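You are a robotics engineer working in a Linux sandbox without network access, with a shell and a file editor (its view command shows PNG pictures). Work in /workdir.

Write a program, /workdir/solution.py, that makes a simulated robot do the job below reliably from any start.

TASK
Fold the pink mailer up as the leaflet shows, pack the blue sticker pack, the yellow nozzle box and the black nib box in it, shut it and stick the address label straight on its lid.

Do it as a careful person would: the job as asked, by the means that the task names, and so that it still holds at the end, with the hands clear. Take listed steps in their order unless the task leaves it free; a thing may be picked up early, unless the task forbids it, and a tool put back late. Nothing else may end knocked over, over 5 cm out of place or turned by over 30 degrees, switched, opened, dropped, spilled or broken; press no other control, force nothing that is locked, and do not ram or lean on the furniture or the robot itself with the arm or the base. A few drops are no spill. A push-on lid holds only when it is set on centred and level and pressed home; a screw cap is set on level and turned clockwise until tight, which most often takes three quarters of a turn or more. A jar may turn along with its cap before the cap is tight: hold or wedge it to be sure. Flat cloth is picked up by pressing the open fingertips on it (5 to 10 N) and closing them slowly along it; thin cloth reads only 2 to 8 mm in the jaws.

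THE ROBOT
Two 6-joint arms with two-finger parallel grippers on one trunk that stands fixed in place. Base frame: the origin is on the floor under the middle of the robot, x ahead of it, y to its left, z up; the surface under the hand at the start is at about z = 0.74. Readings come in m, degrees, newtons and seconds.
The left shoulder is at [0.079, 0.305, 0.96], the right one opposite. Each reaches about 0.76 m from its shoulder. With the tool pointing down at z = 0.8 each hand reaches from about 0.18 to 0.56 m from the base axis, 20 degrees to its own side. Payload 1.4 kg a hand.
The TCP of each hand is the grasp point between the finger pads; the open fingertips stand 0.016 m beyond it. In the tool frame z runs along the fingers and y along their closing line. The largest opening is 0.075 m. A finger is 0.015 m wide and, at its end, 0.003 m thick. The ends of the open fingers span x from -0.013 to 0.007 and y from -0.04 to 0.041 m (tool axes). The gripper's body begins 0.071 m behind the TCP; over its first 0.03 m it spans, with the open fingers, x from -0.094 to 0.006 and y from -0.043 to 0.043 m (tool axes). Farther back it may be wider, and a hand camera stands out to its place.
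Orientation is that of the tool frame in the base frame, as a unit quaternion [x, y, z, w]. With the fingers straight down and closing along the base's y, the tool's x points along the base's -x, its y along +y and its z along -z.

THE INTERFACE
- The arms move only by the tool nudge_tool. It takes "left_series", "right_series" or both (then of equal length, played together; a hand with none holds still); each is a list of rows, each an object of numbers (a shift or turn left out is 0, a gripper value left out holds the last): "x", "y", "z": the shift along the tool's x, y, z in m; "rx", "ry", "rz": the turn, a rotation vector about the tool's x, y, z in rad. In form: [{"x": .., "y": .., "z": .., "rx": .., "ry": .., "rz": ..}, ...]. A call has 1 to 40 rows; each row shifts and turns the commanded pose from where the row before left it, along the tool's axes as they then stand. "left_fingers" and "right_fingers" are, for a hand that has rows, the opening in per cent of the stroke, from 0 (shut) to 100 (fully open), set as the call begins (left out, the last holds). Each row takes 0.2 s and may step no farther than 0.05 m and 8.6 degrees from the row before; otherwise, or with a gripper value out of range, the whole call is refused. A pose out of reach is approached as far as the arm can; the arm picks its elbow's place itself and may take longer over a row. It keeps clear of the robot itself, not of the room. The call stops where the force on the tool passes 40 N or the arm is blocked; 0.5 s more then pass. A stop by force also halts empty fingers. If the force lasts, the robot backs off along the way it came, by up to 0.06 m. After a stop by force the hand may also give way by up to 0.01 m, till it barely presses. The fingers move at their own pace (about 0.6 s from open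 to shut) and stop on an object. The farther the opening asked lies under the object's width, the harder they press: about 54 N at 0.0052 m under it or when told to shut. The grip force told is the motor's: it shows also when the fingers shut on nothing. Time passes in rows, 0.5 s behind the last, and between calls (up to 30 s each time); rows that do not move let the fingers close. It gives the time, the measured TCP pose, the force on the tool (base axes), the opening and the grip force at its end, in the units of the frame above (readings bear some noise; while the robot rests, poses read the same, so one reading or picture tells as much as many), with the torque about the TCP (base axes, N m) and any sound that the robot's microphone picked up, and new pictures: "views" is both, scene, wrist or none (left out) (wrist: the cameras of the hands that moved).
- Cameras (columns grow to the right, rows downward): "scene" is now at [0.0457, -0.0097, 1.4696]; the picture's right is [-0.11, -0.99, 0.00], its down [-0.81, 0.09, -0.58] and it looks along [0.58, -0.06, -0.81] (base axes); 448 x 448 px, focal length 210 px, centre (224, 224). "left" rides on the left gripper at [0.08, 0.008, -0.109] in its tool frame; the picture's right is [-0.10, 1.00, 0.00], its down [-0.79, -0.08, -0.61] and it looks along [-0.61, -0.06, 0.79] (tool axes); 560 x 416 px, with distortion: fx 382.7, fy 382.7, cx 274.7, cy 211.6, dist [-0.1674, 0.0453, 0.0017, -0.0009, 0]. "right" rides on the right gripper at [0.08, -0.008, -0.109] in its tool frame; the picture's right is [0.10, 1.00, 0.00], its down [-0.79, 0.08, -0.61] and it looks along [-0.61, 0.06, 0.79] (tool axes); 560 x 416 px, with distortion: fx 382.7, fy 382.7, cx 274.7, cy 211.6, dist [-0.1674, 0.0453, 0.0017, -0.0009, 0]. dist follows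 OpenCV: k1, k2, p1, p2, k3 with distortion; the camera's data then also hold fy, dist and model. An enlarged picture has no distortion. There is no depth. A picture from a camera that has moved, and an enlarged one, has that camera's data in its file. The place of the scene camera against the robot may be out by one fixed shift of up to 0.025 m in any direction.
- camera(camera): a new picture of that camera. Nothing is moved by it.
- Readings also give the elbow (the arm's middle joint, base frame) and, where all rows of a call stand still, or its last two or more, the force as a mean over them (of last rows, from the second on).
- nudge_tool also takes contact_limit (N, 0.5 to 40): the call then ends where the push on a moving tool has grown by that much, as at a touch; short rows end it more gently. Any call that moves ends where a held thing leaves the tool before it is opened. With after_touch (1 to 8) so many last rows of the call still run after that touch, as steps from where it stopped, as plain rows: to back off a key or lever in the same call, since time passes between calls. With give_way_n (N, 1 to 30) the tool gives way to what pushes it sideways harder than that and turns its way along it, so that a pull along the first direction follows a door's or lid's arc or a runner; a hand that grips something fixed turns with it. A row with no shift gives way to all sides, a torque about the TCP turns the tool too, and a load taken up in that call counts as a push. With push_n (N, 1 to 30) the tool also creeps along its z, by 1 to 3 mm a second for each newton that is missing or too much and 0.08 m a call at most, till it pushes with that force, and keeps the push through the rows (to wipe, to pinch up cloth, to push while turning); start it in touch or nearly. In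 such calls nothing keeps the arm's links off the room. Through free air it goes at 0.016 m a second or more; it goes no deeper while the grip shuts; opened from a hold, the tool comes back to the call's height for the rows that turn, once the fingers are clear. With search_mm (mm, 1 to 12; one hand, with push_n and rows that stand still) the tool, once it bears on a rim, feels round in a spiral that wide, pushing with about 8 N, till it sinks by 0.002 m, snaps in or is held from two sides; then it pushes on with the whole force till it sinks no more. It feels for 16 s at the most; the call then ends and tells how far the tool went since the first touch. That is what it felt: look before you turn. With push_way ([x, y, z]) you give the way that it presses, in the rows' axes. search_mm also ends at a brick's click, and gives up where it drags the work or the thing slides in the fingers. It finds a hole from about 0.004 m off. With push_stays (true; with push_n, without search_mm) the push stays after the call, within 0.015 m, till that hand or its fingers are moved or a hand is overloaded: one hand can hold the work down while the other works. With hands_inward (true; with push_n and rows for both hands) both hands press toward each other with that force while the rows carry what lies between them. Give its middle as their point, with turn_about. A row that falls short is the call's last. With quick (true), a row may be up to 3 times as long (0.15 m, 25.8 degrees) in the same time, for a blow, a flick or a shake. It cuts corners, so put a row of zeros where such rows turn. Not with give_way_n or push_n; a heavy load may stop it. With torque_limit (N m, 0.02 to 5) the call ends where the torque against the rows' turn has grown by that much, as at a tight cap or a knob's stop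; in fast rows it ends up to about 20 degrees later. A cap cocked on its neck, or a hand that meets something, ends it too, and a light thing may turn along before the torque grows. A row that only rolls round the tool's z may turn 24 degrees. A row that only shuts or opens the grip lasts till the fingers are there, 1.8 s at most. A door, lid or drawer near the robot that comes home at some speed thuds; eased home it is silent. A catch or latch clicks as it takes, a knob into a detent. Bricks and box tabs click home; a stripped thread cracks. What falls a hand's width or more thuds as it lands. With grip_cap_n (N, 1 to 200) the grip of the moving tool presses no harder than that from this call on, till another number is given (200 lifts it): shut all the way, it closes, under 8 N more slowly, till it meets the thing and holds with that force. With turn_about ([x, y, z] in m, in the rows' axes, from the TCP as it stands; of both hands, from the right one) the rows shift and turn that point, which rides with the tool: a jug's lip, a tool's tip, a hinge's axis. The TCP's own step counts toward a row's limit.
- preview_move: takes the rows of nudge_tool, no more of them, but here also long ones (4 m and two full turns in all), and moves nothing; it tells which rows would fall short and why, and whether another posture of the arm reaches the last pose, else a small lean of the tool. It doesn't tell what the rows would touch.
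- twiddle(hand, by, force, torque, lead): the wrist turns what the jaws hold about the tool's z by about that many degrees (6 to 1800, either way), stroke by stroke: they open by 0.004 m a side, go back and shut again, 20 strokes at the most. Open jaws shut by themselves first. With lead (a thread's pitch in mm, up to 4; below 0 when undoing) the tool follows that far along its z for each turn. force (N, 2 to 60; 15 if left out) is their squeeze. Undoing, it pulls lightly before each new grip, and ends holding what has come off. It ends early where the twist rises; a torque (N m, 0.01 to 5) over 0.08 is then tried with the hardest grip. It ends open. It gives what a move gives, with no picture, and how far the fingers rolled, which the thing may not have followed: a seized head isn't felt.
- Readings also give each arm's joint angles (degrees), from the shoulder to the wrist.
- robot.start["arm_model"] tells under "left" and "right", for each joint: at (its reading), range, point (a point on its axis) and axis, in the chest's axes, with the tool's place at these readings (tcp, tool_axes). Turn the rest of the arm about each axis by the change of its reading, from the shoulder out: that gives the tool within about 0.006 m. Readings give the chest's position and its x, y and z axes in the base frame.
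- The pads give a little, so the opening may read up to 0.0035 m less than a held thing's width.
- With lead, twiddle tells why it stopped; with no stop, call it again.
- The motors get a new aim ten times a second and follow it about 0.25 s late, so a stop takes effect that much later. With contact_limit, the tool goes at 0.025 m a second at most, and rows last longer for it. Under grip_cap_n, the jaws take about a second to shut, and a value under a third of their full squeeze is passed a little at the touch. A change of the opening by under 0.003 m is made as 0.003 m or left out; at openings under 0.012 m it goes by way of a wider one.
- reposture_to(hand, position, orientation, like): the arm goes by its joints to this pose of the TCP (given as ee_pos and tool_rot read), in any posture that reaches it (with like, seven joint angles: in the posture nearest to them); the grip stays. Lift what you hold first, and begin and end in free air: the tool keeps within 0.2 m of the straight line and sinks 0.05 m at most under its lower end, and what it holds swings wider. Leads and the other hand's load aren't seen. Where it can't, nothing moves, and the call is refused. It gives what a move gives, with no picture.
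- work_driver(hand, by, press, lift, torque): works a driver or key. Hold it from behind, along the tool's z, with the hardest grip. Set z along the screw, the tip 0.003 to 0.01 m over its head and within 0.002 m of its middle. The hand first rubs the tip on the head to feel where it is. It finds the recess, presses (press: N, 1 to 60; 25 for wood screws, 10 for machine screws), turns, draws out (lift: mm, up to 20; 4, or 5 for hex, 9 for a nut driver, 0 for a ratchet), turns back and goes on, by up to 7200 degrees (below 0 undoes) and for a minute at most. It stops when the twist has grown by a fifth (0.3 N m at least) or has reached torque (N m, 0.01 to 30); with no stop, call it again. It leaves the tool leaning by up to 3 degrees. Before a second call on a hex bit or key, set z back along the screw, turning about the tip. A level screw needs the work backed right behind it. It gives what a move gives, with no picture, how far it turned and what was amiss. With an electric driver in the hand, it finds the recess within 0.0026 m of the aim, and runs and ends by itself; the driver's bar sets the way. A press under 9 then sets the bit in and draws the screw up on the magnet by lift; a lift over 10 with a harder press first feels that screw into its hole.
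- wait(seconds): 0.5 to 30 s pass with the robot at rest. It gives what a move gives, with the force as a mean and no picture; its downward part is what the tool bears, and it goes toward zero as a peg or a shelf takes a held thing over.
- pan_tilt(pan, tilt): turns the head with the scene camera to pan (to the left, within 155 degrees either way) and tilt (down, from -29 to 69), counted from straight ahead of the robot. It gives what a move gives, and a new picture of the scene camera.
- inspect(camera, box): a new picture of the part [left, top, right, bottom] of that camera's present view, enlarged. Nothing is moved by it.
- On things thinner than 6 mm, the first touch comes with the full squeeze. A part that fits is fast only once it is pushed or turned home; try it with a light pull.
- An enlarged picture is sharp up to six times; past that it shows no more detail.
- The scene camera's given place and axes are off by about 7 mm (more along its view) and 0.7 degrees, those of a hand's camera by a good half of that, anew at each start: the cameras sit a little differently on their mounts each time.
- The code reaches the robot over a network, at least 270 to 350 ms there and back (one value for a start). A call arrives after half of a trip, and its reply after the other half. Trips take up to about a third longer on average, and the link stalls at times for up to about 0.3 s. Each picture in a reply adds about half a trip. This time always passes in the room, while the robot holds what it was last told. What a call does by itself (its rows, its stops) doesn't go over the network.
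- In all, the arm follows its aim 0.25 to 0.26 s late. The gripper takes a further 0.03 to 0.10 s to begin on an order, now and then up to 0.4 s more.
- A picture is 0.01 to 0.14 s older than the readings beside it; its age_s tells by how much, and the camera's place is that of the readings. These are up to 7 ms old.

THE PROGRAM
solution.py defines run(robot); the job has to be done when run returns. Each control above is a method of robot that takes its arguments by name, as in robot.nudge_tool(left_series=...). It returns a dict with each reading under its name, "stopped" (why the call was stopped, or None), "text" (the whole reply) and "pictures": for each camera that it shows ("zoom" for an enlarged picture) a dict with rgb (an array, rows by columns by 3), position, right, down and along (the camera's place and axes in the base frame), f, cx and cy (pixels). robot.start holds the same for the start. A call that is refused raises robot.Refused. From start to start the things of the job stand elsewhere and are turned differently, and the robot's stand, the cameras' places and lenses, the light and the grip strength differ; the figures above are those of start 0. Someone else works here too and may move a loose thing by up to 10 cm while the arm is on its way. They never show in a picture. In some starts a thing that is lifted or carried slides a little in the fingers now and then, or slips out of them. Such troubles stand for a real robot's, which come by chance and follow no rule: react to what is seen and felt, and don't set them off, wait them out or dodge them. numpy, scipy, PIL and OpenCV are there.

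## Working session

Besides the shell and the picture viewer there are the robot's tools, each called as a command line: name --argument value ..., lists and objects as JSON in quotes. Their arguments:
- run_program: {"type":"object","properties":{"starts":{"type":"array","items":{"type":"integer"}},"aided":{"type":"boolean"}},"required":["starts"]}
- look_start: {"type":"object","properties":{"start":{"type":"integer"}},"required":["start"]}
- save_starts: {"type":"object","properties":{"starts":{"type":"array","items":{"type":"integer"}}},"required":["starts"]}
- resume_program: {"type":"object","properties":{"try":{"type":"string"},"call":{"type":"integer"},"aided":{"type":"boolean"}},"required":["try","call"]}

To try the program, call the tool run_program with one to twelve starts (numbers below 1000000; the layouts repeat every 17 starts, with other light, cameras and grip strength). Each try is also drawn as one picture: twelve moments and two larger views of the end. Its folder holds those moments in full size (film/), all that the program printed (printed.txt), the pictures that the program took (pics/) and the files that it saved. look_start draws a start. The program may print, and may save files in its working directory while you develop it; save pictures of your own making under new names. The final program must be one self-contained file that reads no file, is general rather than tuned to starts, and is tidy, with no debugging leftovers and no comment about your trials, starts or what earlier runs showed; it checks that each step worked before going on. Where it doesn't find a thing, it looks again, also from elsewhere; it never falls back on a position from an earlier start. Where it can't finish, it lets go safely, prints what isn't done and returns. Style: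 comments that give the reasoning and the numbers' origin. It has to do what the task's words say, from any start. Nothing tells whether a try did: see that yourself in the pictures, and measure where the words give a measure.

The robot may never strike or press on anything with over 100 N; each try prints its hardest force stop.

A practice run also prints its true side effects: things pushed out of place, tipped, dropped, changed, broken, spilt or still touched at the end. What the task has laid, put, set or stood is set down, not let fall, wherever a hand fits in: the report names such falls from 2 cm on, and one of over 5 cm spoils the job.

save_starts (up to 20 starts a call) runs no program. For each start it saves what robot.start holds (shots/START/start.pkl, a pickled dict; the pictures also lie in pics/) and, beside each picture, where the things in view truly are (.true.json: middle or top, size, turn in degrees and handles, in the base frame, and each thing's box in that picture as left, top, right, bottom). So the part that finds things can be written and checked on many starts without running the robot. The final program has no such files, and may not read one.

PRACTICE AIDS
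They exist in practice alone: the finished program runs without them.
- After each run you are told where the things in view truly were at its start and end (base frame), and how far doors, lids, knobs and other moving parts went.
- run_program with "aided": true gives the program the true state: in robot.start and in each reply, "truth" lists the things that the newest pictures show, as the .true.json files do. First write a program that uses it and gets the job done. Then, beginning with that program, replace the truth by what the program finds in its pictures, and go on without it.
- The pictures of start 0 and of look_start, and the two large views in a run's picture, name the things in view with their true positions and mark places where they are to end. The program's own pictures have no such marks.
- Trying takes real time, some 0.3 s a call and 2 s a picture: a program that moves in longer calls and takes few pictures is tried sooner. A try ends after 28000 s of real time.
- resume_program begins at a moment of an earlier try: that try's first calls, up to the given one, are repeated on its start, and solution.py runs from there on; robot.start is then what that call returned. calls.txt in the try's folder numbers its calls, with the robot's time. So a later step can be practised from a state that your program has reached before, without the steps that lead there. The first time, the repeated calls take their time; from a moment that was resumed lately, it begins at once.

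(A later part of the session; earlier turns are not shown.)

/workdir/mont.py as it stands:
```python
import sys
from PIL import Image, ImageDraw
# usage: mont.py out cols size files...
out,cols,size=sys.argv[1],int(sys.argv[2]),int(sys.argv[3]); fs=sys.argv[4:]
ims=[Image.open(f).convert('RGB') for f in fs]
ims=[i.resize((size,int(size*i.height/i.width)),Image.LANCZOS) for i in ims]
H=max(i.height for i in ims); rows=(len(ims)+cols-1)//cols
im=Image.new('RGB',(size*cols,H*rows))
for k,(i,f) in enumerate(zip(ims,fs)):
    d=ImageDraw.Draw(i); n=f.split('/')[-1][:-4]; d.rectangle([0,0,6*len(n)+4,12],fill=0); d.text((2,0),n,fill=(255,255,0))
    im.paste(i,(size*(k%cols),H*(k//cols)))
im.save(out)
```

```bash
cd /workdir; cat src/g_pack.py src/h_lid.py src/i_label.py; cat dev/x1.py dev/dbg.py
```

```text
# Length and width of each thing, and where it is to lie across the box, in the order of packing.
# They end 8 mm apart, which leaves room for a fingertip, and clear of where the lid's wings come down.
GOODS = {"blue sticker pack": (85, 52, -52), "black nib box": (70, 40, 58), "yellow nozzle box": (75, 48, 6)}
GOODS_HEIGHT = 16.0


class Packing(Folding):
    """Putting the goods into the open mailer."""

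    def grasp_for(self, thing, base, width):
        """A pose that takes a thing across its width, and its lean. The hand has to lean toward
        its camera by 22 degrees or more, or its body would meet the upright lid at the box."""
        arm = self.rig.arm[RIGHT]
        for roll in (0, 5, -5, 10, -10):
            for lean in (24, 31, 38):
                for camera in (-thing.rot[:, 1], thing.rot[:, 1]):
                    height = base + 5 + abs(sin(roll)) * width / 2
                    pose = Pose(thing.origin + (4 + lean / 2) * camera + height * Z, turn(camera, roll) @ tool(camera, (camera, lean)))
                    if all(arm.solve(pose.moved(rise * Z), arm.home, 3)[1] < 1 for rise in (0, 50)):
                        return pose, lean
        return None, None

    def pack(self, name):
        length, width, u = GOODS[name]
        arm, gate = self.rig.arm[RIGHT], self.at((235, -35, 125), tool(-V, (-V, 24)))
        thing, base = self.find_thing(name)
        pose, lean = self.grasp_for(thing, base, width)
        if pose is None:
            raise Failed("out of reach")
        self.rig.move(RIGHT, [gate, pose.moved(100 * Z), pose.moved(50 * Z)], gap=min(OPEN, width + 22), hold=1, views="wrist")
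        self.rig.move(RIGHT, pose, 12, hold=1)
        self.rig.grip(RIGHT, 0, hold=4, grip_cap_n=25)
        self.st('held', RIGHT) #dbg
        # The outer finger thickens upward: near a side wall the hand leans inward to clear the wall's top.
        rot = tool(-V, (-V, lean), (-U, 10 * round(u / 55)))
        place = self.at((u, -lean / 2, CARD + 5 + abs(sin(10 * round(u / 55))) * width / 2), rot)
        self.rig.move(RIGHT, [pose.moved(30 * Z), pose.moved(110 * Z), gate, place.moved(100 * Z)], 35, hold=1, views="wrist")
        self.st('over', RIGHT) #dbg
        self.rig.move(RIGHT, [place.moved(15 * Z), place.moved(-1 * Z)], 12, hold=1)
        self.st('down', RIGHT) #dbg
        self.rig.grip(RIGHT, width + 6, hold=2)
        self.rig.move(RIGHT, [place.moved(25 * Z), place.moved(105 * Z)], 25)
        self.goods(name) #dbg


HINGE = vec(0, 64, 72.5)                # the lid's crease, once the back wall stands


def lid_point(opening, tuck=0.0, along=0.0):
    """The point `along` the tuck from its crease, with the lid `opening` degrees open and the tuck bent by `tuck`."""
    return HINGE + 125 * vec(0, -cos(opening), sin(opening)) + along * vec(0, -cos(opening - tuck), sin(opening - tuck))


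class Shutting(Packing):
    """Steps 6 and 7 of the leaflet."""

    def beside_lid(self, side, place, back=0.0, point=TIP):
        """The hand reaches in from the side, under the tuck, with a finger before and behind the lid."""
        rot = tool(side * U, (side * U, 58))
        return self.at(vec(*place) - back * rot[:, 2], rot, ZERO, point)

    def fold_wing(self, side):
        out, gap = side * U, 46
        rot, crease = tool(out, (out, 58)), vec(side * 92.5, 64, 150)
        point, hold = finger(rot, -V, gap), self.beside_lid(-side, (-side * 62, 64, 187))
        self.rig.go({side: [self.beside_lid(side, (side * 172, 82, 185), 0, point), self.beside_lid(side, (side * 125, 82, 150), 0, point)],
                     -side: [self.beside_lid(-side, (-side * 62, 64, 187), 60), hold]}, 25, {side: gap, -side: 50})
        self.rig.grip(-side, 0, grip_cap_n=60)
        self.st('lid held', side, -side) #dbg
        angles = range(-15, 166, 15)
        pushes = [np.clip(a / 10, 0, 4) * (-sin(a) * out - cos(a) * V) for a in angles]
        for part in (slice(0, 5), slice(5, 9), slice(9, 13)):
            self.rig.go({side: [self.at(crease + 36 * (cos(a) * out - sin(a) * V), rot, push, point) for a, push in zip(angles, pushes)][part],
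                         -side: [hold.moved(force=self.box.rot @ (-0.7 * push - 8 * Z)) for push in pushes][part]}, 12)
            self.st('swept', side, -side) #dbg
        self.rig.go({side: self.at(crease - 36 * out - 2 * V, rot), -side: hold}, 5, {side: 0}, hold=8, grip_cap_n=20)
        self.st('clamped', side, -side) #dbg
        self.rig.grip(side, 50)
        self.rig.move(side, self.beside_lid(side, (side * 62, 62, 215)), 15)
        self.rig.grip(-side, 50)
        self.hint({('wing', side): 95}) #dbg
        self.st('wing', side) #dbg

    def fold_tuck(self, side):
        """Bend the tuck in a pinch. Left resting at about 55 degrees, its springback will hold the lid shut."""
        self.rig.go({side: self.beside_lid(side, (side * 45, 64, 225)),
                     -side: [self.beside_lid(-side, (-side * 62, 64, 215), 110), self.at((-side * 230, -20, 200), tool(-V, (-side * U, 25)))]}, 25)
        self.rig.grip(side, 0, grip_cap_n=200)
        rot = tool(side * U, (side * U, 58))

        def bent(angle, force=8):
            # The push down the lid keeps the box from tipping or sliding.
            return self.at(side * 45 * U + lid_point(90, angle, 27.5), turn(U, angle) @ rot, -force * Z)
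        self.rig.move(side, [bent(a) for a in range(0, 51, 10)])
        self.st('50', side) #dbg
        self.rig.move(side, [bent(a) for a in (60, 70, 78, 84)], hold=22)
        self.st('100', side) #dbg
        self.rig.move(side, [bent(a) for a in (74, 64, 54)] + [bent(48, 0)])
        self.hint({'tuck': 48}) #dbg
        self.rig.grip(side, 30)
        aim = self.rig.arm[side].aim
        self.rig.move(side, aim.moved(-75 * aim.rot[:, 2]), 20)
        self.st('tuck', side) #dbg

    def lower_lid(self, side):
        """Press the lid down with the tuck still outside. That leads the wings in and sets the lid's crease."""
        rot = tool(side * U, (side * U, 25), (-V, 14))

        def on_ridge(opening, force):
            return self.at(lid_point(opening) - 4 * V + (2 + 12 * max(0, sin(opening - 55))) * Z, rot, -force * Z)
        self.hop({side: on_ridge(90, 0).moved(15 * Z)}, 255, {side: 28})
        self.st('over', side) #dbg
        self.hint({'lid': 85}) #dbg
        for part in ((90, 84, 78, 70), (62, 54, 46, 38), (30, 22, 14, 6)):
            self.rig.move(side, [on_ridge(a, 3.5 + 5 * sin(a) ** 2) for a in part], 8, hold=25 if part[-1] < 10 else 0)
            self.st(part[-1], side) #dbg
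        self.rig.move(side, [on_ridge(a, 2 - a / 25) for a in (15, 25, 35, 45)] + [on_ridge(45, 0).moved(45 * Z)], 15)
        self.hint({'lid': 50}) #dbg
        self.st('lowered', side) #dbg

    def tuck_in(self, side, opening, tuck):
        """One hand stands behind the box; the other's fingertip bends the tuck in past the front wall."""
        out = side * U
        rot, back = tool(out, (out, 25), (-V, 38)), tool(-out, (-out, 40), (-V, 3))
        stop = vec(0, 68, 55)

        def on_tuck(opening, bend, above=0.0):
            return lid_point(opening, bend, 42) + (3.5 + above) * vec(0, sin(opening - bend), cos(opening - bend))
        aside = self.at((-side * 170, 80, 150), back)
        self.rig.go({side: self.way_to(side, self.at(on_tuck(opening, tuck, 12), rot), 190), -side: [aside] * 3}, gaps={LEFT: 0, RIGHT: 0})
        self.rig.move(-side, [self.at(stop + 14 * V + 60 * Z, back), self.at(stop + 10 * V, back)], 35)
        self.st('ready', side, -side) #dbg
        self.hint({'lid': 75, 'tuck': 110}) #dbg
        lag = np.zeros(3)
        for way in ([(opening, tuck), (40, 70), (39, 85)], [(39, 100), (38, 115)], [(38, 115)], [(34, 114), (29, 113)], [(25, 111), (21, 108)]):
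            places = [on_tuck(*state) for state in way]
            pushes = [np.clip((bend - tuck) / 5, 0, 8) * (HINGE - p) / np.linalg.norm(HINGE - p) - max(0, 40 - a) / 10 * Z
                      for p, (a, bend) in zip(places, way)]
            self.rig.go({side: [self.at(p + lag, rot, push) for p, push in zip(places, pushes)],
                         -side: [self.at(stop - lag * V / 2, back, -push * V) for push in pushes]}, 6, hold=1)
            lag = lag + 0.7 * (places[-1] - self.felt(side) + (self.felt(-side) - stop) * V) * (V + Z)
            self.st(way[-1], side, -side) #dbg
        self.shot('steered') #dbg
        here = {s: self.felt(s) for s in NAME}
        self.rig.go({side: [self.at(here[side] - 8 * V, rot), self.at(here[side] - 35 * V + 10 * Z, rot)],
                     -side: [self.at(here[-side], back), self.at(here[-side] + 5 * V, back)]}, 8)
        self.st('released', side, -side) #dbg
        self.rig.move(-side, [self.at(stop + 14 * V + 60 * Z, back), aside, self.at((-side * 250, 0, 180), back)])
        self.hint({'lid': 90, 'tuck': 90}) #dbg

    def press_lid(self, side):
        rot = tool(side * U, (side * U, 20), (-V, 10))

        def on_lid(opening, force):
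            return self.at(HINGE + 105 * vec(0, -cos(opening), sin(opening)) + 3 * Z, rot, -force * Z)
        self.hop({side: on_lid(42, 0)}, 165)
        self.rig.move(side, [on_lid(a, f) for a, f in ((30, 0), (22, 3), (14, 6), (7, 8), (0, 14))], 6, hold=25)
        self.st('pressed', side) #dbg
        self.rig.move(side, [on_lid(0, 0), on_lid(42, 0)], 15)
        self.st('shut', side) #dbg


LID_TOP = 74.0


class Labelling(Shutting):
    """Step 8 of the leaflet."""

    def label_grasp(self, label):
        """The hand's lean toward the robot and its skew against the label: the least that the wrist's roll allows."""
        arm = self.rig.arm[LEFT]
        for skew in range(0, 41, 2):
            for lean in (35, 29, 23, 18):
                pose = label.pose(vec(0, -33, 75), turn(Z, skew) @ tool(-U, (-V, lean)))
                # The wrist, 200 mm up the fingers, has to stay in front of the robot's mounting plate.
                if pose.at(-184 * Z)[0] > 175 and arm.solve(pose, arm.home, 3)[1] < 1:
                    return lean, skew
        raise Failed("the label is out of reach")

    def peel_label(self):
        """One finger lifts the label's free end from below, then the other closes on it."""
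        label = self.find_label()
        lean, skew = self.label_grasp(label)
        rot, wide = turn(Z, skew) @ tool(-U, (-V, lean)), min(OPEN, 23 / sin(lean))

        def at(v, z, gap):
            return label.pose(vec(0, v, z), rot, ZERO, finger(rot, -V, gap))
        self.hop({LEFT: at(-62, 100, wide)}, 150, {LEFT: wide})
        self.rig.move(LEFT, [at(-55, 62, wide), at(-36, 62, wide)], 6, hold=1)
        self.rig.move(LEFT, at(-32, 76, wide), 4, hold=1)
        for gap in np.linspace(wide, 0, 1 + int(wide / 13))[1:]:
            self.rig.move(LEFT, at(-32, 76, gap), gap=gap, hold=2, grip_cap_n=200)
        self.rig.move(LEFT, at(-20, 120, 0), 5)
        self.rig.move(LEFT, at(-10, 175, 0), 8)
        self.st('peeled', LEFT); self.goods('address label') #dbg
        return skew

    def stick_label(self, skew):
        """The label hangs straight from the fingers. Its far end lands first and the rest is rolled down behind it."""
        u = 21
        rot, upright = (turn(Z, skew / 5) @ tool(-U, (-V, lean)) for lean in (35, 4))
        self.hop({LEFT: self.at((u, 6, LID_TOP + 92), rot)}, 175)
        self.rig.move(LEFT, self.at((u, 6, LID_TOP + 59), rot), 6, hold=2)
        self.rig.move(LEFT, [self.at((u, v, LID_TOP + z), rot) for v, z in ((-7, 43), (-15, 31), (-20, 17), (-22, 10))], 5, hold=1)
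        self.st('laid', LEFT); self.goods('address label') #dbg
        self.rig.move(LEFT, self.at((u, -20, LID_TOP + 9), upright), hold=1)
        for gap in (14, 28, 42):
            self.rig.move(LEFT, self.at((u, -20, LID_TOP + 6), upright, ZERO, finger(upright, V, gap)), gap=gap, hold=1)
        self.st('open', LEFT); self.goods('address label') #dbg
        rot = tool(-V, (-V, 10))
        self.hop({LEFT: self.at((18, 40, LID_TOP + 12), rot)}, LID_TOP + 50, {LEFT: 30})
        self.rig.move(LEFT, [self.at((18, v, LID_TOP + z), rot, -force * Z)
                             for v in range(40, -37, -15) for z, force in ((10, 0), (0, 8), (0, 8), (10, 0))], 8)
        self.rig.move(LEFT, self.rig.arm[LEFT].aim.moved(80 * Z))
        self.st('stuck', LEFT); self.goods('address label') #dbg
TARGET={0:(360,-20),5:(405,-90),7:(390,-110),9:(405,-90),10:(375,0),12:(365,20),14:(395,0),11:(375,50),3:(360,-50),16:(360,-120)}
class Job(Labelling,Dbg):
    def find_label(s):
        if MOCK:
            import things; c,y=things.place(START%17,'address label'); return Frame(c[0],c[1],y+90)
        s.spy.camera(camera='scene'); t=thing(s.spy.last,'address label'); return Frame(*GAUGE[0].world(vec(*t['centre'])*1000)[:2],t['yaw']+GAUGE[0].yaw)
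    def find_thing(s,name):
        if MOCK:
            import things; c,y=things.place(START%17,name); return Frame(c[0],c[1],y+90),8
        s.spy.camera(camera='scene'); t=thing(s.spy.last,name) or thing(s.spy.start,name); c=GAUGE[0].world(vec(*t['centre'])*1000-TABLE)
        return Frame(c[0],c[1],t['yaw']+GAUGE[0].yaw+90),c[2]-8
    def goods(s,*names):
        if MOCK: return
        s.spy.camera(camera='scene')
        for n in names:
            t=thing(s.spy.last,n)
            if t: print('   ',n,s.box.local(GAUGE[0].world(vec(*t['centre'])*1000-TABLE)),round(wrap(t['yaw']+GAUGE[0].yaw-s.box.yaw,180),1),t['tilt'])
    def __init__(s,robot):
        spy=Spy(robot); s.setup(spy); s.rig=Rig(spy); s.hint({})
    def near(s): return RIGHT if s.box.origin[1]<0 else LEFT
    def steps(s):
        push,tilt=[(13,10),(17,10),(14,3),(14,20)][VAR%4]
        def cal():
            s.box=Frame(*MOCK_BOX,0) if MOCK else None
            s.park() if MOCK else s.find_mailer()
            s.calibrate_arms(); s.set_gauge()
        def sides():
            s.raise_side(LEFT); s.relocate(); s.raise_side(RIGHT)
        def goods():
            s.park(); s.shot('open')
            for n in GOODS: s.pack(n)
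            s.park(); s.goods(*GOODS)
        def wings():
            s.rig.go({d:s.beside_lid(d,(d*170,30,230)) for d in NAME}); s.fold_wing(s.near()); s.relocate(); s.fold_wing(-s.near())
        def tuck_in():
            s.tuck_in(s.near(),90-s.prev.get('lid',50),s.prev.get('tuck',s.prev.get('lid tuck',48)))
        def label():
            s.park(); s.shot('closed'); s.relocate(); s.stick_label(s.peel_label()); s.park()
        return [('cal',cal),('drag',s.square_blank),('front',lambda:s.fold_front(s.near())),('fearL',lambda:s.fold_front_ear(LEFT)),('fearR',lambda:s.fold_front_ear(RIGHT)),
            ('bearL',lambda:s.crease_back_ear(LEFT)),('bearR',lambda:s.crease_back_ear(RIGHT)),
            ('sides',sides),('back',lambda:s.raise_back(s.near())),('roll',lambda:s.roll_sides(s.near())),('goods',goods),
            ('wings',wings),('tuck',lambda:s.fold_tuck(-s.near())),('lower',lambda:s.lower_lid(s.near())),('in',tuck_in),('press',lambda:s.press_lid(s.near())),('label',label)][:STOP]
STOP=99
def run(robot):
    j=Job(robot); done=j.restore()
    try:
        for name,f in j.steps():
            if done:
                if name==done: done=None
                continue
            if MOCK: print(name)
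            f(); j.relocate()
            if name not in('cal','drag'): j.snap(name,False)
            j.mark(name)
    except Failed as e: print('FAILED',e)
    j.shot('end'); j.spy.dump()


# ---------------- development only ----------------
import os, pickle, builtins, sys
from PIL import Image
np.set_printoptions(precision=1, suppress=True, linewidth=200)
MOCK = os.environ.get('MOCK')
START = int(MOCK) if MOCK else int(os.getcwd().split('start')[-1].split('_')[0])
VAR = START // 17
_log = sys.stdout if MOCK else open('log.txt', 'w')
def print(*a, **k): _log.write(' '.join(str(x) for x in a) + '\n'); _log.flush()
PRIOR = {LEFT: ([0, -.65, .65, -2.1, 1.7, -4.35], [-8, -7, -2.2]), RIGHT: ([.2, -1.1, .7, -2.05, 1.8, 0], [-8.3, 2.5, -3.7])}
SH = {'left ': 'L', 'right ': 'R', 'front ': 'f', 'back ': 'b', 'outer wall': 'o', 'inner wall': 'i', 'wall top': 't', 'lid wing': 'w', 'wall': 'W', 'ear': 'e'}
def thing(r, n):
    for t in r.get('truth', []):
        if t['name'] == n: return t
GAUGE = [Frame(0, 0, 90)]
def truth_frame(r):
    t = thing(r, 'pink mailer')
    return Frame(*GAUGE[0].world(vec(*t['centre']) * 1000)[:2], t['yaw'] + GAUGE[0].yaw) if t else None
def plain(o):
    if isinstance(o, dict): return {k: plain(v) for k, v in o.items()}
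    if isinstance(o, (list, tuple)): return type(o)(plain(v) for v in o)
    if type(o).__name__ in globals() and hasattr(o, '__dict__') and type(o).__module__ == __name__: return {'__cls': type(o).__name__, **plain(o.__dict__)}
    return o
def unplain(o):
    if isinstance(o, dict):
        d = {k: unplain(v) for k, v in o.items()}
        if '__cls' in d:
            x = object.__new__(globals()[d.pop('__cls')]); x.__dict__.update(d); return x
        return d
    if isinstance(o, (list, tuple)): return type(o)(unplain(v) for v in o)
    return o
class Spy:
    """wraps the robot: counts calls, logs odd replies, keeps pictures"""
    def __init__(s, robot): s.r = robot; s.start = robot.start; s.Refused = robot.Refused; s.n = s.nb = 0; s.pics = []; s.calls = []; s.last = robot.start; s.rig = None; s.ang = {}; s.tag = ''
    def __getattr__(s, name):
        def f(**k):
            r = getattr(s.r, name)(**k); s.n += 1; s.last = {**s.last, **r}
            if not MOCK: s.calls.append(dict(n=s.n, name=name, k=k, r={a: b for a, b in r.items() if a not in ('pictures', 'arm_model')}))
            for l in r['text'].split('\n'):
                if l.strip() and not l.startswith(('left_', 'right_', 'chest', 'head', 't:', 'left joints', 'right joints')) and 'stops so far' not in l and name not in ('inspect', 'camera', 'preview_move', 'pan_tilt'): s.bad(l)
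            for key, p in r.get('pictures', {}).items():
                if not MOCK:
                    s.pics.append(dict(n=s.n, key=key, pic=p, tag=s.tag, r={a: b for a, b in s.last.items() if a not in ('pictures', 'arm_model')}))
            return r
        return f
    def bad(s, l):
        s.nb += 1
        if s.nb < 16: print('  !!', s.n, l.replace('hand out of reach, approached as far as the arm can', 'short').replace('(the readings are from after the stop); the commanded pose is now the measured one', '')[:130])
        if s.nb == 30: raise Failed('too many odd replies')
    def dump(s):
        if not MOCK: pickle.dump((s.pics, s.start), open('keep.pkl', 'wb')); pickle.dump(s.calls, open('calls.pkl', 'wb'))
class Dbg:
    def setup(s, spy):
        s.spy = spy; s.prev = {}; s.k = 0
    def use_prior(s):
        for side, a in s.rig.arm.items():
            a.offsets = np.radians(PRIOR[side][0]); a.shift = vec(*PRIOR[side][1]); a.rebase()
    def set_gauge(s):
        if MOCK: return
        f = truth_frame(s.spy.last); dy = s.box.yaw - f.yaw; s.gauge = GAUGE[0] = Frame(*(s.box.origin - turn(Z, dy) @ f.origin)[:2], 90 + dy)
        print('gauge', s.box.origin - f.origin, round(dy, 1), 'scene', s.scene_error[:3], np.degrees(s.scene_error[3:]))
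    def relocate(s):
        f = truth_frame(s.spy.last)
        if f and not MOCK: s.box = f
    def st(s, tag, *sides):
        if MOCK: s.spy.r.report(tag); return
        a = {}
        for t in s.spy.last.get('truth', []):
            if 'now' in t:
                k = t['name'][12:]
                for x, y in SH.items(): k = k.replace(x, y)
                a[k] = t['now']
        o = ' '.join(f'{k}={v:.0f}' for k, v in sorted(a.items()) if abs(v - s.prev.get(k, 0)) > 1.4); s.prev.update({k: v for k, v in a.items() if abs(v - s.prev.get(k, 0)) > 1.4})
        f = truth_frame(s.spy.last); t = thing(s.spy.last, 'pink mailer')
        if f:
            d = s.box.local(f.origin); y = f.yaw - s.box.yaw
            if np.linalg.norm(d) > 1.5 or abs(y) > 1 or t['tilt'] > 1: o += f" |{d[0]:.0f},{d[1]:.0f} y{y:.0f} t{t['tilt']}"
        hs = []
        for side in sides:
            arm = s.rig.arm[side]; p = s.box.local(arm.here(arm.aim.point).place); F = s.box.rot.T @ arm.force
            hs.append(f"{NAME[side][0]}({p[0]:.0f},{p[1]:.0f},{p[2]:.1f})F({F[0]:.0f},{F[1]:.0f},{F[2]:.0f})g{arm.gap:.0f}")
        print(f'[{s.spy.n}] {tag}', *hs, o)
    def hint(s, angles):
        if MOCK: s.spy.r.angles.update(angles); s.spy.r.job = s
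    def shot(s, tag, x=(0, 0, 40), half=230):
        if MOCK: return
        s.spy.tag = tag; s.scene_view(s.box.world([[-half, 0, 0], [half, 0, 0], [0, -140, 0], [0, 200, 200]])); r = s.spy.last
        s.k += 1; Image.fromarray(r['pictures']['zoom']['rgb']).save('v_%02d_%s.png' % (s.k, tag))
    def snap(s, tag, wrist=True):
        """pictures for the offline data set"""
        if MOCK: return
        s.spy.tag = tag; s.shot(tag)
        if wrist:
            for side in NAME: s.wshot(tag + NAME[side][0].upper(), side)
    def wshot(s, tag, side):
        if MOCK: return
        s.spy.tag = tag; r = s.spy.camera(camera=NAME[side])
        s.k += 1; Image.fromarray(r['pictures'][NAME[side]]['rgb']).save('v_%02d_%s.png' % (s.k, tag))
    def mark(s, name):
        """store the state for resume_program"""
        if MOCK: pickle.dumps(unplain(plain(s.rig.arm)) and plain((s.box, s.rig.arm))); return
        d = {k: v for k, v in s.__dict__.items() if k not in ('rig', 'spy', 'robot', 'eyes', 'scene0')}
        e = {k: v for k, v in s.eyes.__dict__.items() if k not in ('rig', 'robot')} if hasattr(s, 'eyes') else {}
        os.makedirs('/workdir/state', exist_ok=True)
        pickle.dump(plain((d, s.rig.arm, e, s.spy.n, name)), open('/workdir/state/%d_%.1f.pkl' % (START, s.spy.last['t']), 'wb'))
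        print(f'== {name}: call {s.spy.n} t={s.spy.last["t"]:.0f}'); s.spy.dump()
    def restore(s):
        t = s.spy.start['t']
        if MOCK or t < 1: return None
        c = [(abs(float(f.split('_')[1][:-4]) - t), -os.path.getmtime('/workdir/state/' + f), f) for f in os.listdir('/workdir/state') if f.startswith('%d_' % START)]
        d, arms, e, n, name = unplain(pickle.load(open('/workdir/state/' + min(c)[2], 'rb')))
        s.__dict__.update(d); s.rig.arm.update(arms); s.spy.n = n; s.rig.take(s.spy.start)
        GAUGE[0] = s.gauge
        print('resumed after', name, min(c)[0]); return name
```

```bash
cd /workdir; ls runs/036_start0 runs/041_start9; cat runs/041_start9/log.txt | cut -c1-260; grep -n "ready" runs/036_start0/log.txt
```

```text
runs/036_start0:
calls.pkl
calls.txt
film
film.png
keep.pkl
log.txt
pics
printed.txt
solution.py
v_01_front.png
v_02_fearL.png
v_03_fearR.png
v_04_bearL.png
v_05_bearR.png
v_06_sides.png
v_07_back.png
v_08_L.png
v_09_rolled.png
v_10_rollL.png
v_11_L.png
v_12_rolled.png
v_13_rollR.png
v_14_end.png

runs/041_start9:
calls.pkl
calls.txt
film
film.png
keep.pkl
log.txt
pics
printed.txt
solution.py
v_08_end.png
resumed after back 0.4000000000000341
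[128] ready l(-228,16,72.3)F(-0,-1,3)g56 r(101,24,38.9)F(0,-0,9)g2 
[129] L l(-70,19,64.8)F(1,1,3)g56 r(101,24,38.9)F(-0,1,12)g2 Li=88 Lo=88 Lt=32
[130] 24 l(-103,18,33.1)F(-1,1,-1)g44 r(100,24,39.0)F(-1,1,11)g2 Lfe=91 Li=105 Lt=30
[131] 0 l(-103,16,28.5)F(-2,-3,5)g40 r(101,24,39.0)F(-1,1,10)g2 Li=122 Lo=90 Lt=28
[132] (40, 81, 3) l(-98,-49,85.9)F(-4,-4,13)g40 r(101,24,39.0)F(0,1,9)g2 
[133] (40, 78, 10) l(-99,-49,83.8)F(-2,-5,24)g40 r(101,24,38.9)F(-0,3,10)g2 Li=119 Lt=31
[134] (40, 76.5, 16) l(-99,-49,81.7)F(-1,-7,28)g40 r(101,24,38.9)F(-0,3,9)g2 Li=117 Lt=34
[135] (40, 75, 22) l(-100,-51,78.1)F(-1,-9,32)g40 r(101,24,38.9)F(-1,3,9)g2 Li=111 Lt=40
[136] (30, 74.5, 22) l(-99,-50,77.2)F(1,-8,31)g29 r(101,24,38.9)F(-1,1,10)g2 Li=106 Lt=53
[137] (20, 74.5, 22) l(-99,-49,77.4)F(1,-9,30)g20 r(100,24,38.9)F(-1,2,11)g2 Li=111 Lt=57
  !! 138 stopped in row 4 (left hand): the held thing left the tool; the commanded pose is now the measured one
[138] (13, 74.5, 22) l(-95,24,28.9)F(-2,-3,12)g12 r(101,30,44.1)F(0,0,1)g2 Li=117 Lt=60 |2,4 y0 t1
[139] (0, 74.5, 22) l(-99,-48,74.5)F(5,-2,32)g8 r(102,24,38.8)F(2,1,11)g2 Li=119 |3,3 y-1 t0
FAILED the tabs of a side wall do not lock
102:[151] ready l(-230,-20,73.4)F(0,-0,2)g70 r(99,20,36.2)F(-0,1,10)g2 
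117:[177] ready r(234,-21,76.2)F(-0,-0,3)g70 l(-105,-4,22.5)F(-1,-2,2)g4 Lo=2 Ri=16 Rt=5 fW=92 |-7,-9 y-5 t3
```

```bash
cd /workdir; sed -n 95,140p runs/036_start0/log.txt | cut -c1-240; grep -n "def roll_side" -A48 runs/036_start0/solution.py | head -80
```

```text
[138] swung r(103,75,54.6)F(-3,2,5)g2 bW=33 |4,0 y0 t0
[140] ear held l(-100,77,50.5)F(1,-0,0)g2 Lbe=90 |3,0 y0 t0
[143] swung l(-99,55,53.3)F(3,3,4)g2  |2,1 y0 t0
[145] ear held r(103,52,53.5)F(0,-3,0)g2  |4,1 y0 t0
[148] swung r(102,27,39.5)F(-1,1,6)g2 bW=92 |3,2 y1 t0
[149] held r(101,23,36.1)F(2,0,12)g2  |3,1 y1 t0
== back: call 150 t=383
[151] ready l(-230,-20,73.4)F(0,-0,2)g70 r(99,20,36.2)F(-0,1,10)g2 
[152] up l(-80,-19,109.1)F(-1,-1,1)g70 r(99,20,36.2)F(0,0,10)g2 
[153] L l(-56,-19,75.3)F(-3,-2,3)g70 r(99,20,36.2)F(1,0,10)g2 
[155] 35 l(-107,-19,25.6)F(-0,0,-1)g61 r(99,20,36.2)F(-0,1,11)g2 
[156] 24 l(-107,-19,25.7)F(-0,-1,-1)g46 r(99,20,36.2)F(-1,0,11)g2 
[157] 12 l(-107,-19,25.5)F(-0,0,2)g28 r(99,20,36.2)F(1,0,11)g2 
[158] 0 l(-107,-19,25.4)F(-1,-1,-1)g15 r(99,20,36.2)F(0,2,11)g2 
[159] squeezed l(-106,-19,25.4)F(-0,-0,0)g2 r(99,20,36.2)F(0,1,11)g2 Lfe=90
[162] (15, 18, 0) l(-101,-12,24.5)F(-1,-1,17)g2 r(99,20,36.1)F(0,3,10)g2 
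[164] (200, 0, 0) l(-102,-11,24.1)F(-1,-4,21)g2 r(99,20,36.1)F(-1,2,10)g2 
[166] (200, 0, -6) l(-101,-12,23.8)F(-7,-7,23)g4 r(99,20,36.0)F(0,2,10)g2 
[169] (24, 18, 0) l(-102,-6,25.8)F(-0,-2,23)g3 r(99,20,36.0)F(-0,2,11)g2 
[172] (9, 18, 6) l(-103,-3,22.0)F(3,3,8)g6 r(99,20,36.2)F(-1,1,11)g2 Lbe=87 Lfe=88
== rollL: call 175 t=434
[176] let go l(-104,-3,22.8)F(3,-0,0)g5 r(107,11,27.6)F(-1,2,3)g40 Lbe=93 Lfe=94 Rbe=89 Rfe=98 Ro=30 |-7,-10 y-5 t0
[177] ready r(234,-21,76.2)F(-0,-0,3)g70 l(-105,-4,22.5)F(-1,-2,2)g4 Lo=2 Ri=16 Rt=5 fW=92 |-7,-9 y-5 t3
[178] up r(82,-20,109.9)F(1,-0,4)g70 l(-105,-4,22.5)F(-0,0,3)g4 Rfe=97 Ri=21 Ro=89 Rt=9 Rw=-2 |-7,-8 y-5 t3
[179] L r(56,-18,80.1)F(2,-1,6)g70 l(-108,-5,22.3)F(-2,-2,2)g4 Lo=1 Rbe=92 Ri=41 Ro=90 Rt=48 |-14,-8 y-4 t0
[181] 35 r(100,-15,34.4)F(-0,1,2)g62 l(-108,-5,22.5)F(-1,-2,4)g4 Ri=44 Rt=60 |-14,-8 y-4 t0
[182] 24 r(101,-16,32.3)F(-0,1,4)g48 l(-108,-5,22.5)F(-0,-1,3)g4 Ri=64 Rt=72 |-14,-8 y-4 t0
[183] 12 r(100,-17,30.8)F(0,-2,1)g28 l(-108,-5,22.3)F(-0,-1,3)g4 Rbe=90 Rfe=90 Ri=88 Ro=89 Rt=78 |-12,-8 y-4 t0
[184] 0 r(94,-15,30.6)F(-1,1,4)g16 l(-106,-5,22.5)F(-0,-2,2)g4 Lfe=93 Ri=94 |-9,-6 y-3 t0
[185] squeezed r(94,-15,30.6)F(-1,-1,4)g16 l(-106,-5,22.5)F(-0,-1,2)g4 Rt=76 |-9,-6 y-3 t0
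  !! 188 heard: click, click
[188] (15, 18, 0) r(93,-17,26.7)F(3,-4,28)g9 l(-106,-5,22.3)F(1,-0,2)g4 Ri=101 Rt=80 |-9,-6 y-2 t0
== rollR: call 193 t=469
1104:    def roll_side(self, side):
1105-        out, v = side * U, -20
1106-
1107-        def rot(tilt):
1108-            return tool(-V, (-V, 23), (out, tilt))
1109-
1110-        def inner(a, z, tilt, gap=70):
1111-            return self.at((side * (103 - a), v, z), rot(tilt), ZERO, finger(rot(tilt), -out, gap))
1112-
1113-        def outer(tilt, gap):
1114-            return self.at((side * 104.5, v, 28), rot(tilt), ZERO, finger(rot(tilt), out, gap))
1115-        self.hop({side: inner(-125, 75, 25)}, 120, {side: 70})
1116-        self.st('ready', side, -side) #dbg
1117-        self.hint({(k, side): 90 for k in ('outer', 'top', 'inner')}) #dbg
1118-        self.rig.move(side, [inner(-45, 108, 35), inner(0, 118, 45), inner(25, 112, 45)], 15)
1119-        self.st('up', side, -side) #dbg
1120-        self.rig.move(side, [inner(42, 98, 45), inner(49, 78, 45)], 10)
1121-        self.st('L', side, -side) #dbg
1122-        self.shot('L') #dbg
1123-        for tilt, gap in ((35, 62), (24, 46), (12, 27), (0, 12)):
1124-            for _ in range(3):
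1125-                if self.rig.move(side, outer(tilt, gap), gap=gap, hold=2, grip_cap_n=15):
1126-                    break
1127-            self.st(tilt, side, -side) #dbg
1128-        self.rig.grip(side, 0, hold=5, grip_cap_n=15)
1129-        self.st('squeezed', side, -side) #dbg
1130-        for force, z, tilt in ((15, 18, 0), (200, 0, 0), (200, 0, -6), (24, 18, 0), (9, 18, 6)):
1131-            if 'click' in self.rig.heard:
1132-                break
1133-            here = self.box.local(self.rig.arm[side].here().place)
1134-            if z:
1135-                here[2] = 42
1136-                self.rig.move(side, self.at(here, rot(tilt)), 8, gap=17, hold=2)
1137-            self.rig.grip(side, 0, hold=5, grip_cap_n=force)
1138-            self.rig.move(side, self.at(here - z * Z, rot(tilt), -min(force, 12) * Z), 3, hold=5)
1139-            self.st((force, z, tilt), side, -side) #dbg
1140-        self.rig.heard = ''
1141-        self.unload(side)
1142-        self.shot('rolled') #dbg
1143-TARGET={0:(360,-20),5:(405,-90),7:(390,-110),9:(405,-90),10:(375,0),12:(365,20),14:(395,0),11:(375,50),3:(360,-50),16:(360,-120)}
1144-class Job(Folding,Dbg):
1145-    def __init__(s,robot):
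1146-        spy=Spy(robot); s.setup(spy); s.rig=Rig(spy); s.hint({})
1147-    def near(s): return RIGHT if s.box.origin[1]<0 else LEFT
1148-    def steps(s):
1149-        push,tilt=[(13,10),(17,10),(14,3),(14,20)][VAR%4]
1150-        def cal():
1151-            s.box=Frame(*MOCK_BOX,0) if MOCK else None
1152-            s.park() if MOCK else s.find_mailer()
```

```bash
cd /workdir; python3 mont.py /tmp/m.png 3 520 runs/036_start0/v_07_back.png runs/036_start0/v_08_L.png runs/036_start0/v_09_rolled.png runs/036_start0/v_11_L.png runs/036_start0/v_12_rolled.png runs/036_start0/v_14_end.png
```

```text
(no output)
```

View /tmp/m.png

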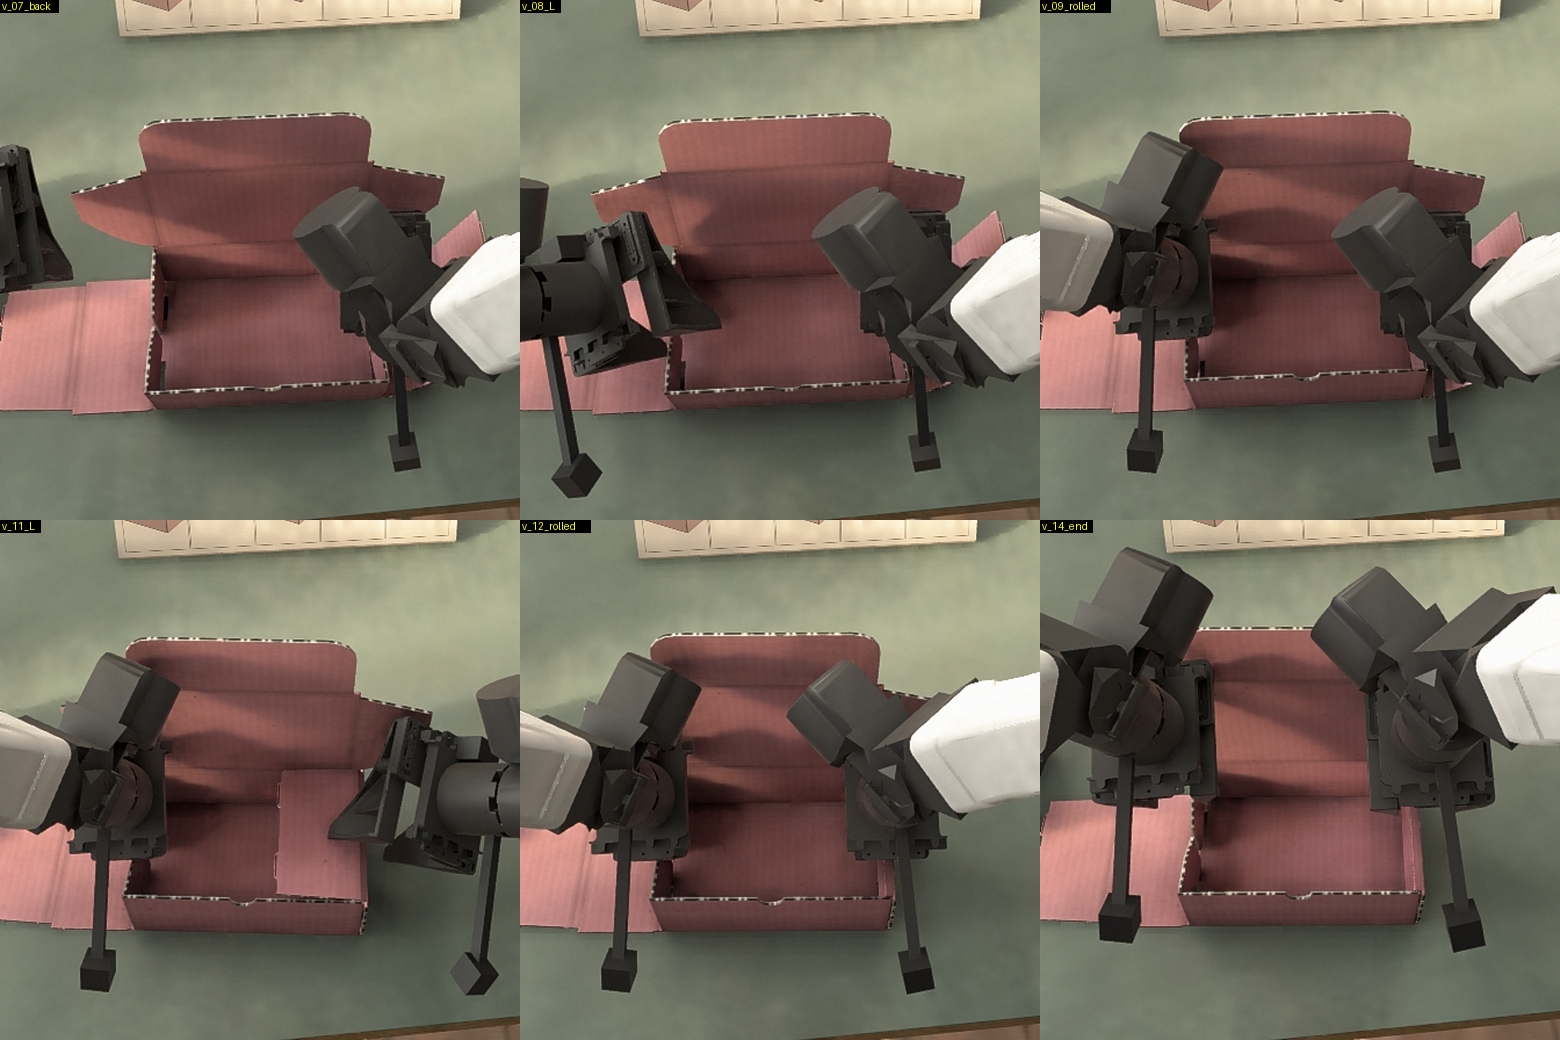

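```bash
cd /workdir; sed -n 62,94p runs/036_start0/log.txt | cut -c1-200; echo; grep -n "bearR" runs/036_start9/log.txt; awk '/== bearR/{f=1} f' runs/036_start9/log.txt | cut -c1-200 | head -60
```

```text
== bearR: call 91 t=246
[92] hop  |-2,1 y0 t0
[94] hold r(15,-10,4.7)F(0,1,16)g0  |-2,1 y0 t0
  !! 96 stopped in row 6 (left hand): the force on the tool passed its limit at 45 N 
[96] touch l(-225,-1,20.3)F(4,-2,16)g63  |-3,1 y0 t0
[97] 22 l(-227,-3,25.6)F(-1,2,-1)g64 r(15,-10,3.9)F(-0,1,19)g0  |-3,1 y0 t0
  !! 100 stopped in row 4 (left hand): the force on the tool passed its limit at 44 N 
[100] touch l(-224,-3,23.7)F(4,-2,15)g63  |-4,2 y0 t0
[101] 22 l(-229,1,32.3)F(0,1,-2)g64 r(13,-10,3.4)F(0,0,16)g0  |-4,2 y0 t0
  !! 104 stopped in row 3 (left hand): the force on the tool passed its limit at 43 N 
[104] touch l(-225,-2,21.7)F(4,-1,16)g63  |-6,2 y0 t0
[105] 22 l(-224,1,30.7)F(0,1,-2)g64 r(12,-10,3.5)F(-1,-0,17)g0  |-6,2 y0 t0
  !! 107 stopped in row 3 (left hand): the force on the tool passed its limit at 40 N 
  !! 108 stopped in row 10 (left hand): the force on the tool passed its limit at 43 N 
[108] touch l(-225,-4,32.8)F(1,0,6)g63  |-8,3 y-1 t0
[109] 22 l(-258,-3,30.7)F(3,-5,0)g64 r(9,-9,4.0)F(-2,0,13)g0  |-7,3 y0 t0
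[110] top l(-238,2,65.0)F(-2,-4,0)g64 r(9,-9,4.0)F(-2,1,13)g0  |-7,3 y0 t0
  !! 114 stopped in row 5 (left hand): the force on the tool passed its limit at 40 N 
[114] before l(-255,-2,20.8)F(1,1,-0)g0  |-8,3 y-1 t0
[115] 60 l(-164,0,98.4)F(-1,1,-1)g0 r(8,-10,3.8)F(-4,0,14)g0  |-8,3 y-1 t0
[116] 110 l(-65,-0,98.3)F(-1,-2,0)g0 r(8,-10,3.8)F(-4,-1,14)g0  |-8,3 y-1 t0
[117] rest l(-203,1,157.9)F(0,0,-3)g0  |-8,3 y-1 t0
[119] hop  |2,1 y0 t0
[121] hold l(-15,-6,2.1)F(-2,1,23)g0  |2,1 y0 t0
[123] touch r(258,1,-0.5)F(0,-0,7)g64  |2,1 y0 t0
[124] 22 r(246,2,19.1)F(5,3,-3)g64 l(-15,-6,2.1)F(-2,-1,21)g0 Ri=5 Ro=3 Rt=5 |2,1 y0 t0
[125] top r(220,3,54.5)F(5,1,3)g64 l(-15,-6,2.1)F(-2,-1,21)g0 Ri=36 Ro=-0 Rt=18 |2,1 y0 t0
[129] before r(258,-3,9.9)F(2,-2,0)g0 Ri=14 Rt=4 |2,1 y0 t0
[130] 60 r(170,-2,100.8)F(2,0,-1)g0 l(-15,-6,2.1)F(-3,-1,21)g0 Ri=40 Ro=31 Rt=20 |2,1 y0 t0
[131] 110 r(64,-2,98.6)F(2,-3,3)g0 l(-15,-6,2.1)F(-2,0,21)g0 Ri=42 Ro=91 |2,1 y0 t0
[132] rest r(203,-1,159.7)F(-0,-1,-2)g0 Ri=20 Ro=42 Rt=8 |2,1 y0 t0
== sides: call 134 t=353
[137] ear held r(103,101,38.8)F(-0,1,2)g2 Rbe=91 Ro=40 |4,0 y0 t0

54:== bearR: call 80 t=199
== bearR: call 80 t=199
[81] hop Lbe=91 |-2,0 y0 t0
[83] hold r(16,-10,2.2)F(2,-0,22)g0  |-2,0 y0 t0
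[85] touch l(-256,1,-0.1)F(-1,-3,9)g64  |-2,0 y0 t0
[86] 22 l(-245,0,19.6)F(-7,1,-2)g65 r(16,-10,2.2)F(2,-1,22)g0 Li=4 Lo=3 Lt=5 |-2,0 y0 t0
[87] top l(-215,1,55.3)F(-4,-1,-1)g64 r(16,-10,2.2)F(2,-1,22)g0 Li=29 Lt=22 |-2,0 y0 t0
[91] before l(-252,2,10.8)F(-1,-0,-1)g0 Li=10 Lo=0 Lt=7 |-2,0 y0 t0
[92] 60 l(-166,2,101.3)F(-3,-3,-0)g0 r(16,-10,2.2)F(2,-1,22)g0 Li=36 Lo=30 Lt=27 |-2,0 y0 t0
[93] 110 l(-58,2,103.5)F(-3,-3,3)g0 r(16,-10,2.2)F(2,-1,21)g0 Li=42 Lo=82 Lt=31 |-2,0 y0 t0
[94] rest l(-200,-1,158.6)F(0,2,-1)g0 Li=20 Lo=38 Lt=13 |-2,0 y0 t0
[96] hop 
[98] hold l(-15,-10,3.5)F(-2,-1,16)g0 
[100] touch r(255,1,-0.5)F(-0,-2,8)g64 
[101] 22 r(247,1,18.2)F(8,2,-2)g65 l(-15,-10,3.4)F(-1,-1,17)g0 Ri=5 Ro=2 Rt=5
[102] top r(222,1,56.4)F(7,0,3)g65 l(-15,-10,3.4)F(0,-0,16)g0 Ri=34 Ro=-0 Rt=17
[106] before r(253,-1,8.4)F(1,0,1)g0 Ri=12 Rt=2
[107] 60 r(168,-2,100.6)F(-1,-4,-0)g0 l(-15,-11,3.3)F(-1,0,17)g0 Ri=49 Ro=28 Rt=18
[108] 110 r(64,-2,101.0)F(2,0,3)g0 l(-15,-11,3.3)F(-1,0,17)g0 Ri=61 Ro=77
[109] rest r(200,-1,160.9)F(0,-0,-1)g0 Ri=29 Ro=35 Rt=7
== sides: call 111 t=273
[114] ear held r(99,99,37.5)F(1,-3,0)g2 Rbe=90
[115] swung r(99,73,52.9)F(-1,2,2)g2 Lo=36 bW=32
[117] ear held l(-99,76,54.7)F(-1,-1,1)g2 Lbe=90
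[120] swung l(-99,53,55.2)F(3,1,3)g2  |-1,-2 y0 t0
[122] ear held r(100,55,55.5)F(1,-3,1)g2  |-1,-2 y0 t0
[125] swung r(99,29,42.7)F(-1,4,1)g2 bW=92 |-1,3 y0 t0
[126] held r(100,25,39.0)F(-1,-1,10)g2  |-1,2 y-1 t0
== back: call 127 t=302
[128] ready l(-230,-21,79.8)F(0,-0,2)g70 r(101,25,39.0)F(-2,1,9)g2 
[129] up l(-80,-20,111.8)F(-2,-2,2)g70 r(101,24,39.0)F(-1,-0,10)g2 Li=29 Lo=83 Lt=21
[130] L l(-53,-18,80.7)F(-2,1,2)g70 r(101,24,39.0)F(-1,0,11)g2 Li=63 Lo=88 Lt=30
[132] 35 l(-102,-18,31.6)F(-1,-1,1)g62 r(101,25,39.0)F(-1,1,11)g2 Li=79
[133] 24 l(-101,-18,32.0)F(-0,2,3)g46 r(101,25,39.1)F(-1,1,11)g2 Li=102 Lt=29
  !! 134 stopped in row 4 (left hand): the held thing left the tool; the commanded pose is now the measured one
[135] 12 l(-102,-18,30.1)F(-2,-2,4)g25 r(100,25,38.5)F(1,1,13)g3 Lfe=90 Li=124 Lo=90 Lt=34
[136] 0 l(-99,-18,30.1)F(-1,-3,6)g17 r(100,25,38.5)F(1,1,13)g3 Lt=44
[137] squeezed l(-102,-18,29.5)F(-1,-2,1)g10 r(100,25,38.5)F(1,-0,14)g3 Lt=55
[140] (15, 18, 0) l(-97,-18,26.2)F(-1,-2,18)g9 r(100,25,38.4)F(-1,0,13)g3 Li=120 Lt=60
[142] (200, 0, 0) l(-97,-18,26.4)F(-1,-3,15)g9 r(100,25,38.4)F(1,-0,13)g3 
[144] (200, 0, -6) l(-96,-18,26.6)F(-10,-4,15)g9 r(100,25,38.3)F(-0,1,13)g3 
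[147] (24, 18, 0) l(-99,-21,28.6)F(-2,-4,29)g9 r(100,25,38.3)F(-1,2,12)g3 
[150] (9, 18, 6) l(-97,-22,25.6)F(0,-3,13)g13 r(100,25,38.3)F(1,1,14)g3 Lt=57
== rollL: call 153 t=355
[154] let go l(-98,-22,25.8)F(2,0,6)g12 r(111,-8,16.4)F(0,-1,2)g40 Ro=16 |-1,-2 y-1 t0
[155] ready r(230,-23,73.2)F(-1,-1,2)g69 l(-100,-22,25.0)F(-0,-1,6)g10 Lt=60 Ri=22 Ro=24 Rt=4 bW=86 |-1,-1 y-1 t4
[156] up r(81,-22,109.9)F(2,-2,2)g69 l(-100,-22,25.0)F(-2,-3,5)g9 Ri=36 Ro=90 Rt=11 |-1,-1 y-1 t5
[157] L r(53,-23,78.9)F(1,2,1)g70 l(-101,-22,24.6)F(-2,-2,3)g10 Rbe=98 Ri=78 Rt=22 |-4,0 y0 t2
[159] 35 r(102,-23,27.1)F(0,1,0)g62 l(-101,-22,24.5)F(-3,-2,5)g10 Rbe=96 Ri=97 Rt=20 |-4,0 y0 t2
[160] 24 r(102,-24,26.6)F(-0,2,1)g46 l(-101,-22,24.5)F(-1,-2,4)g10 Rbe=91 Rfe=89 Ri=120 Ro=88 |-4,0 y0 t2
[161] 12 r(101,-23,27.5)F(-4,3,-1)g27 l(-101,-22,24.5)F(-1,-2,4)g10 Ri=130 Ro=90 Rt=29 |-4,0 y0 t2
[162] 0 r(100,-22,26.7)F(-3,3,2)g15 l(-101,-22,24.6)F(-1,-2,4)g10 Ri=125 Rt=48 |-5,1 y0 t2
[163] squeezed r(102,-23,25.9)F(-2,1,1)g9 l(-101,-22,24.5)F(0,-1,4)g10 Ri=121 Rt=59 |-4,0 y0 t2
[166] (15, 18, 0) r(98,-32,18.6)F(-1,0,4)g8 l(-99,-24,24.4)F(2,-0,4)g12 Ri=119 Rt=60 |-1,-5 y-1 t0
[168] (200, 0, 0) r(97,-33,16.9)F(-0,1,16)g8 l(-99,-24,24.3)F(2,0,4)g12  |-2,-5 y-1 t0
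[170] (200, 0, -6) r(94,-32,16.5)F(11,-1,19)g9 l(-102,-24,23.9)F(2,1,5)g11  |-4,-4 y-1 t0
[173] (24, 18, 0) r(98,-42,18.3)F(-2,1,3)g9 l(-99,-24,23.7)F(-1,-4,3)g10  |-1,-5 y-1 t2
[176] (9, 18, 6) r(100,-51,19.8)F(-4,1,1)g17 l(-96,-27,23.5)F(4,-3,2)g10 Rbe=90 Rt=54 |4,-10 y-2 t3
== rollR: call 181 t=412
```

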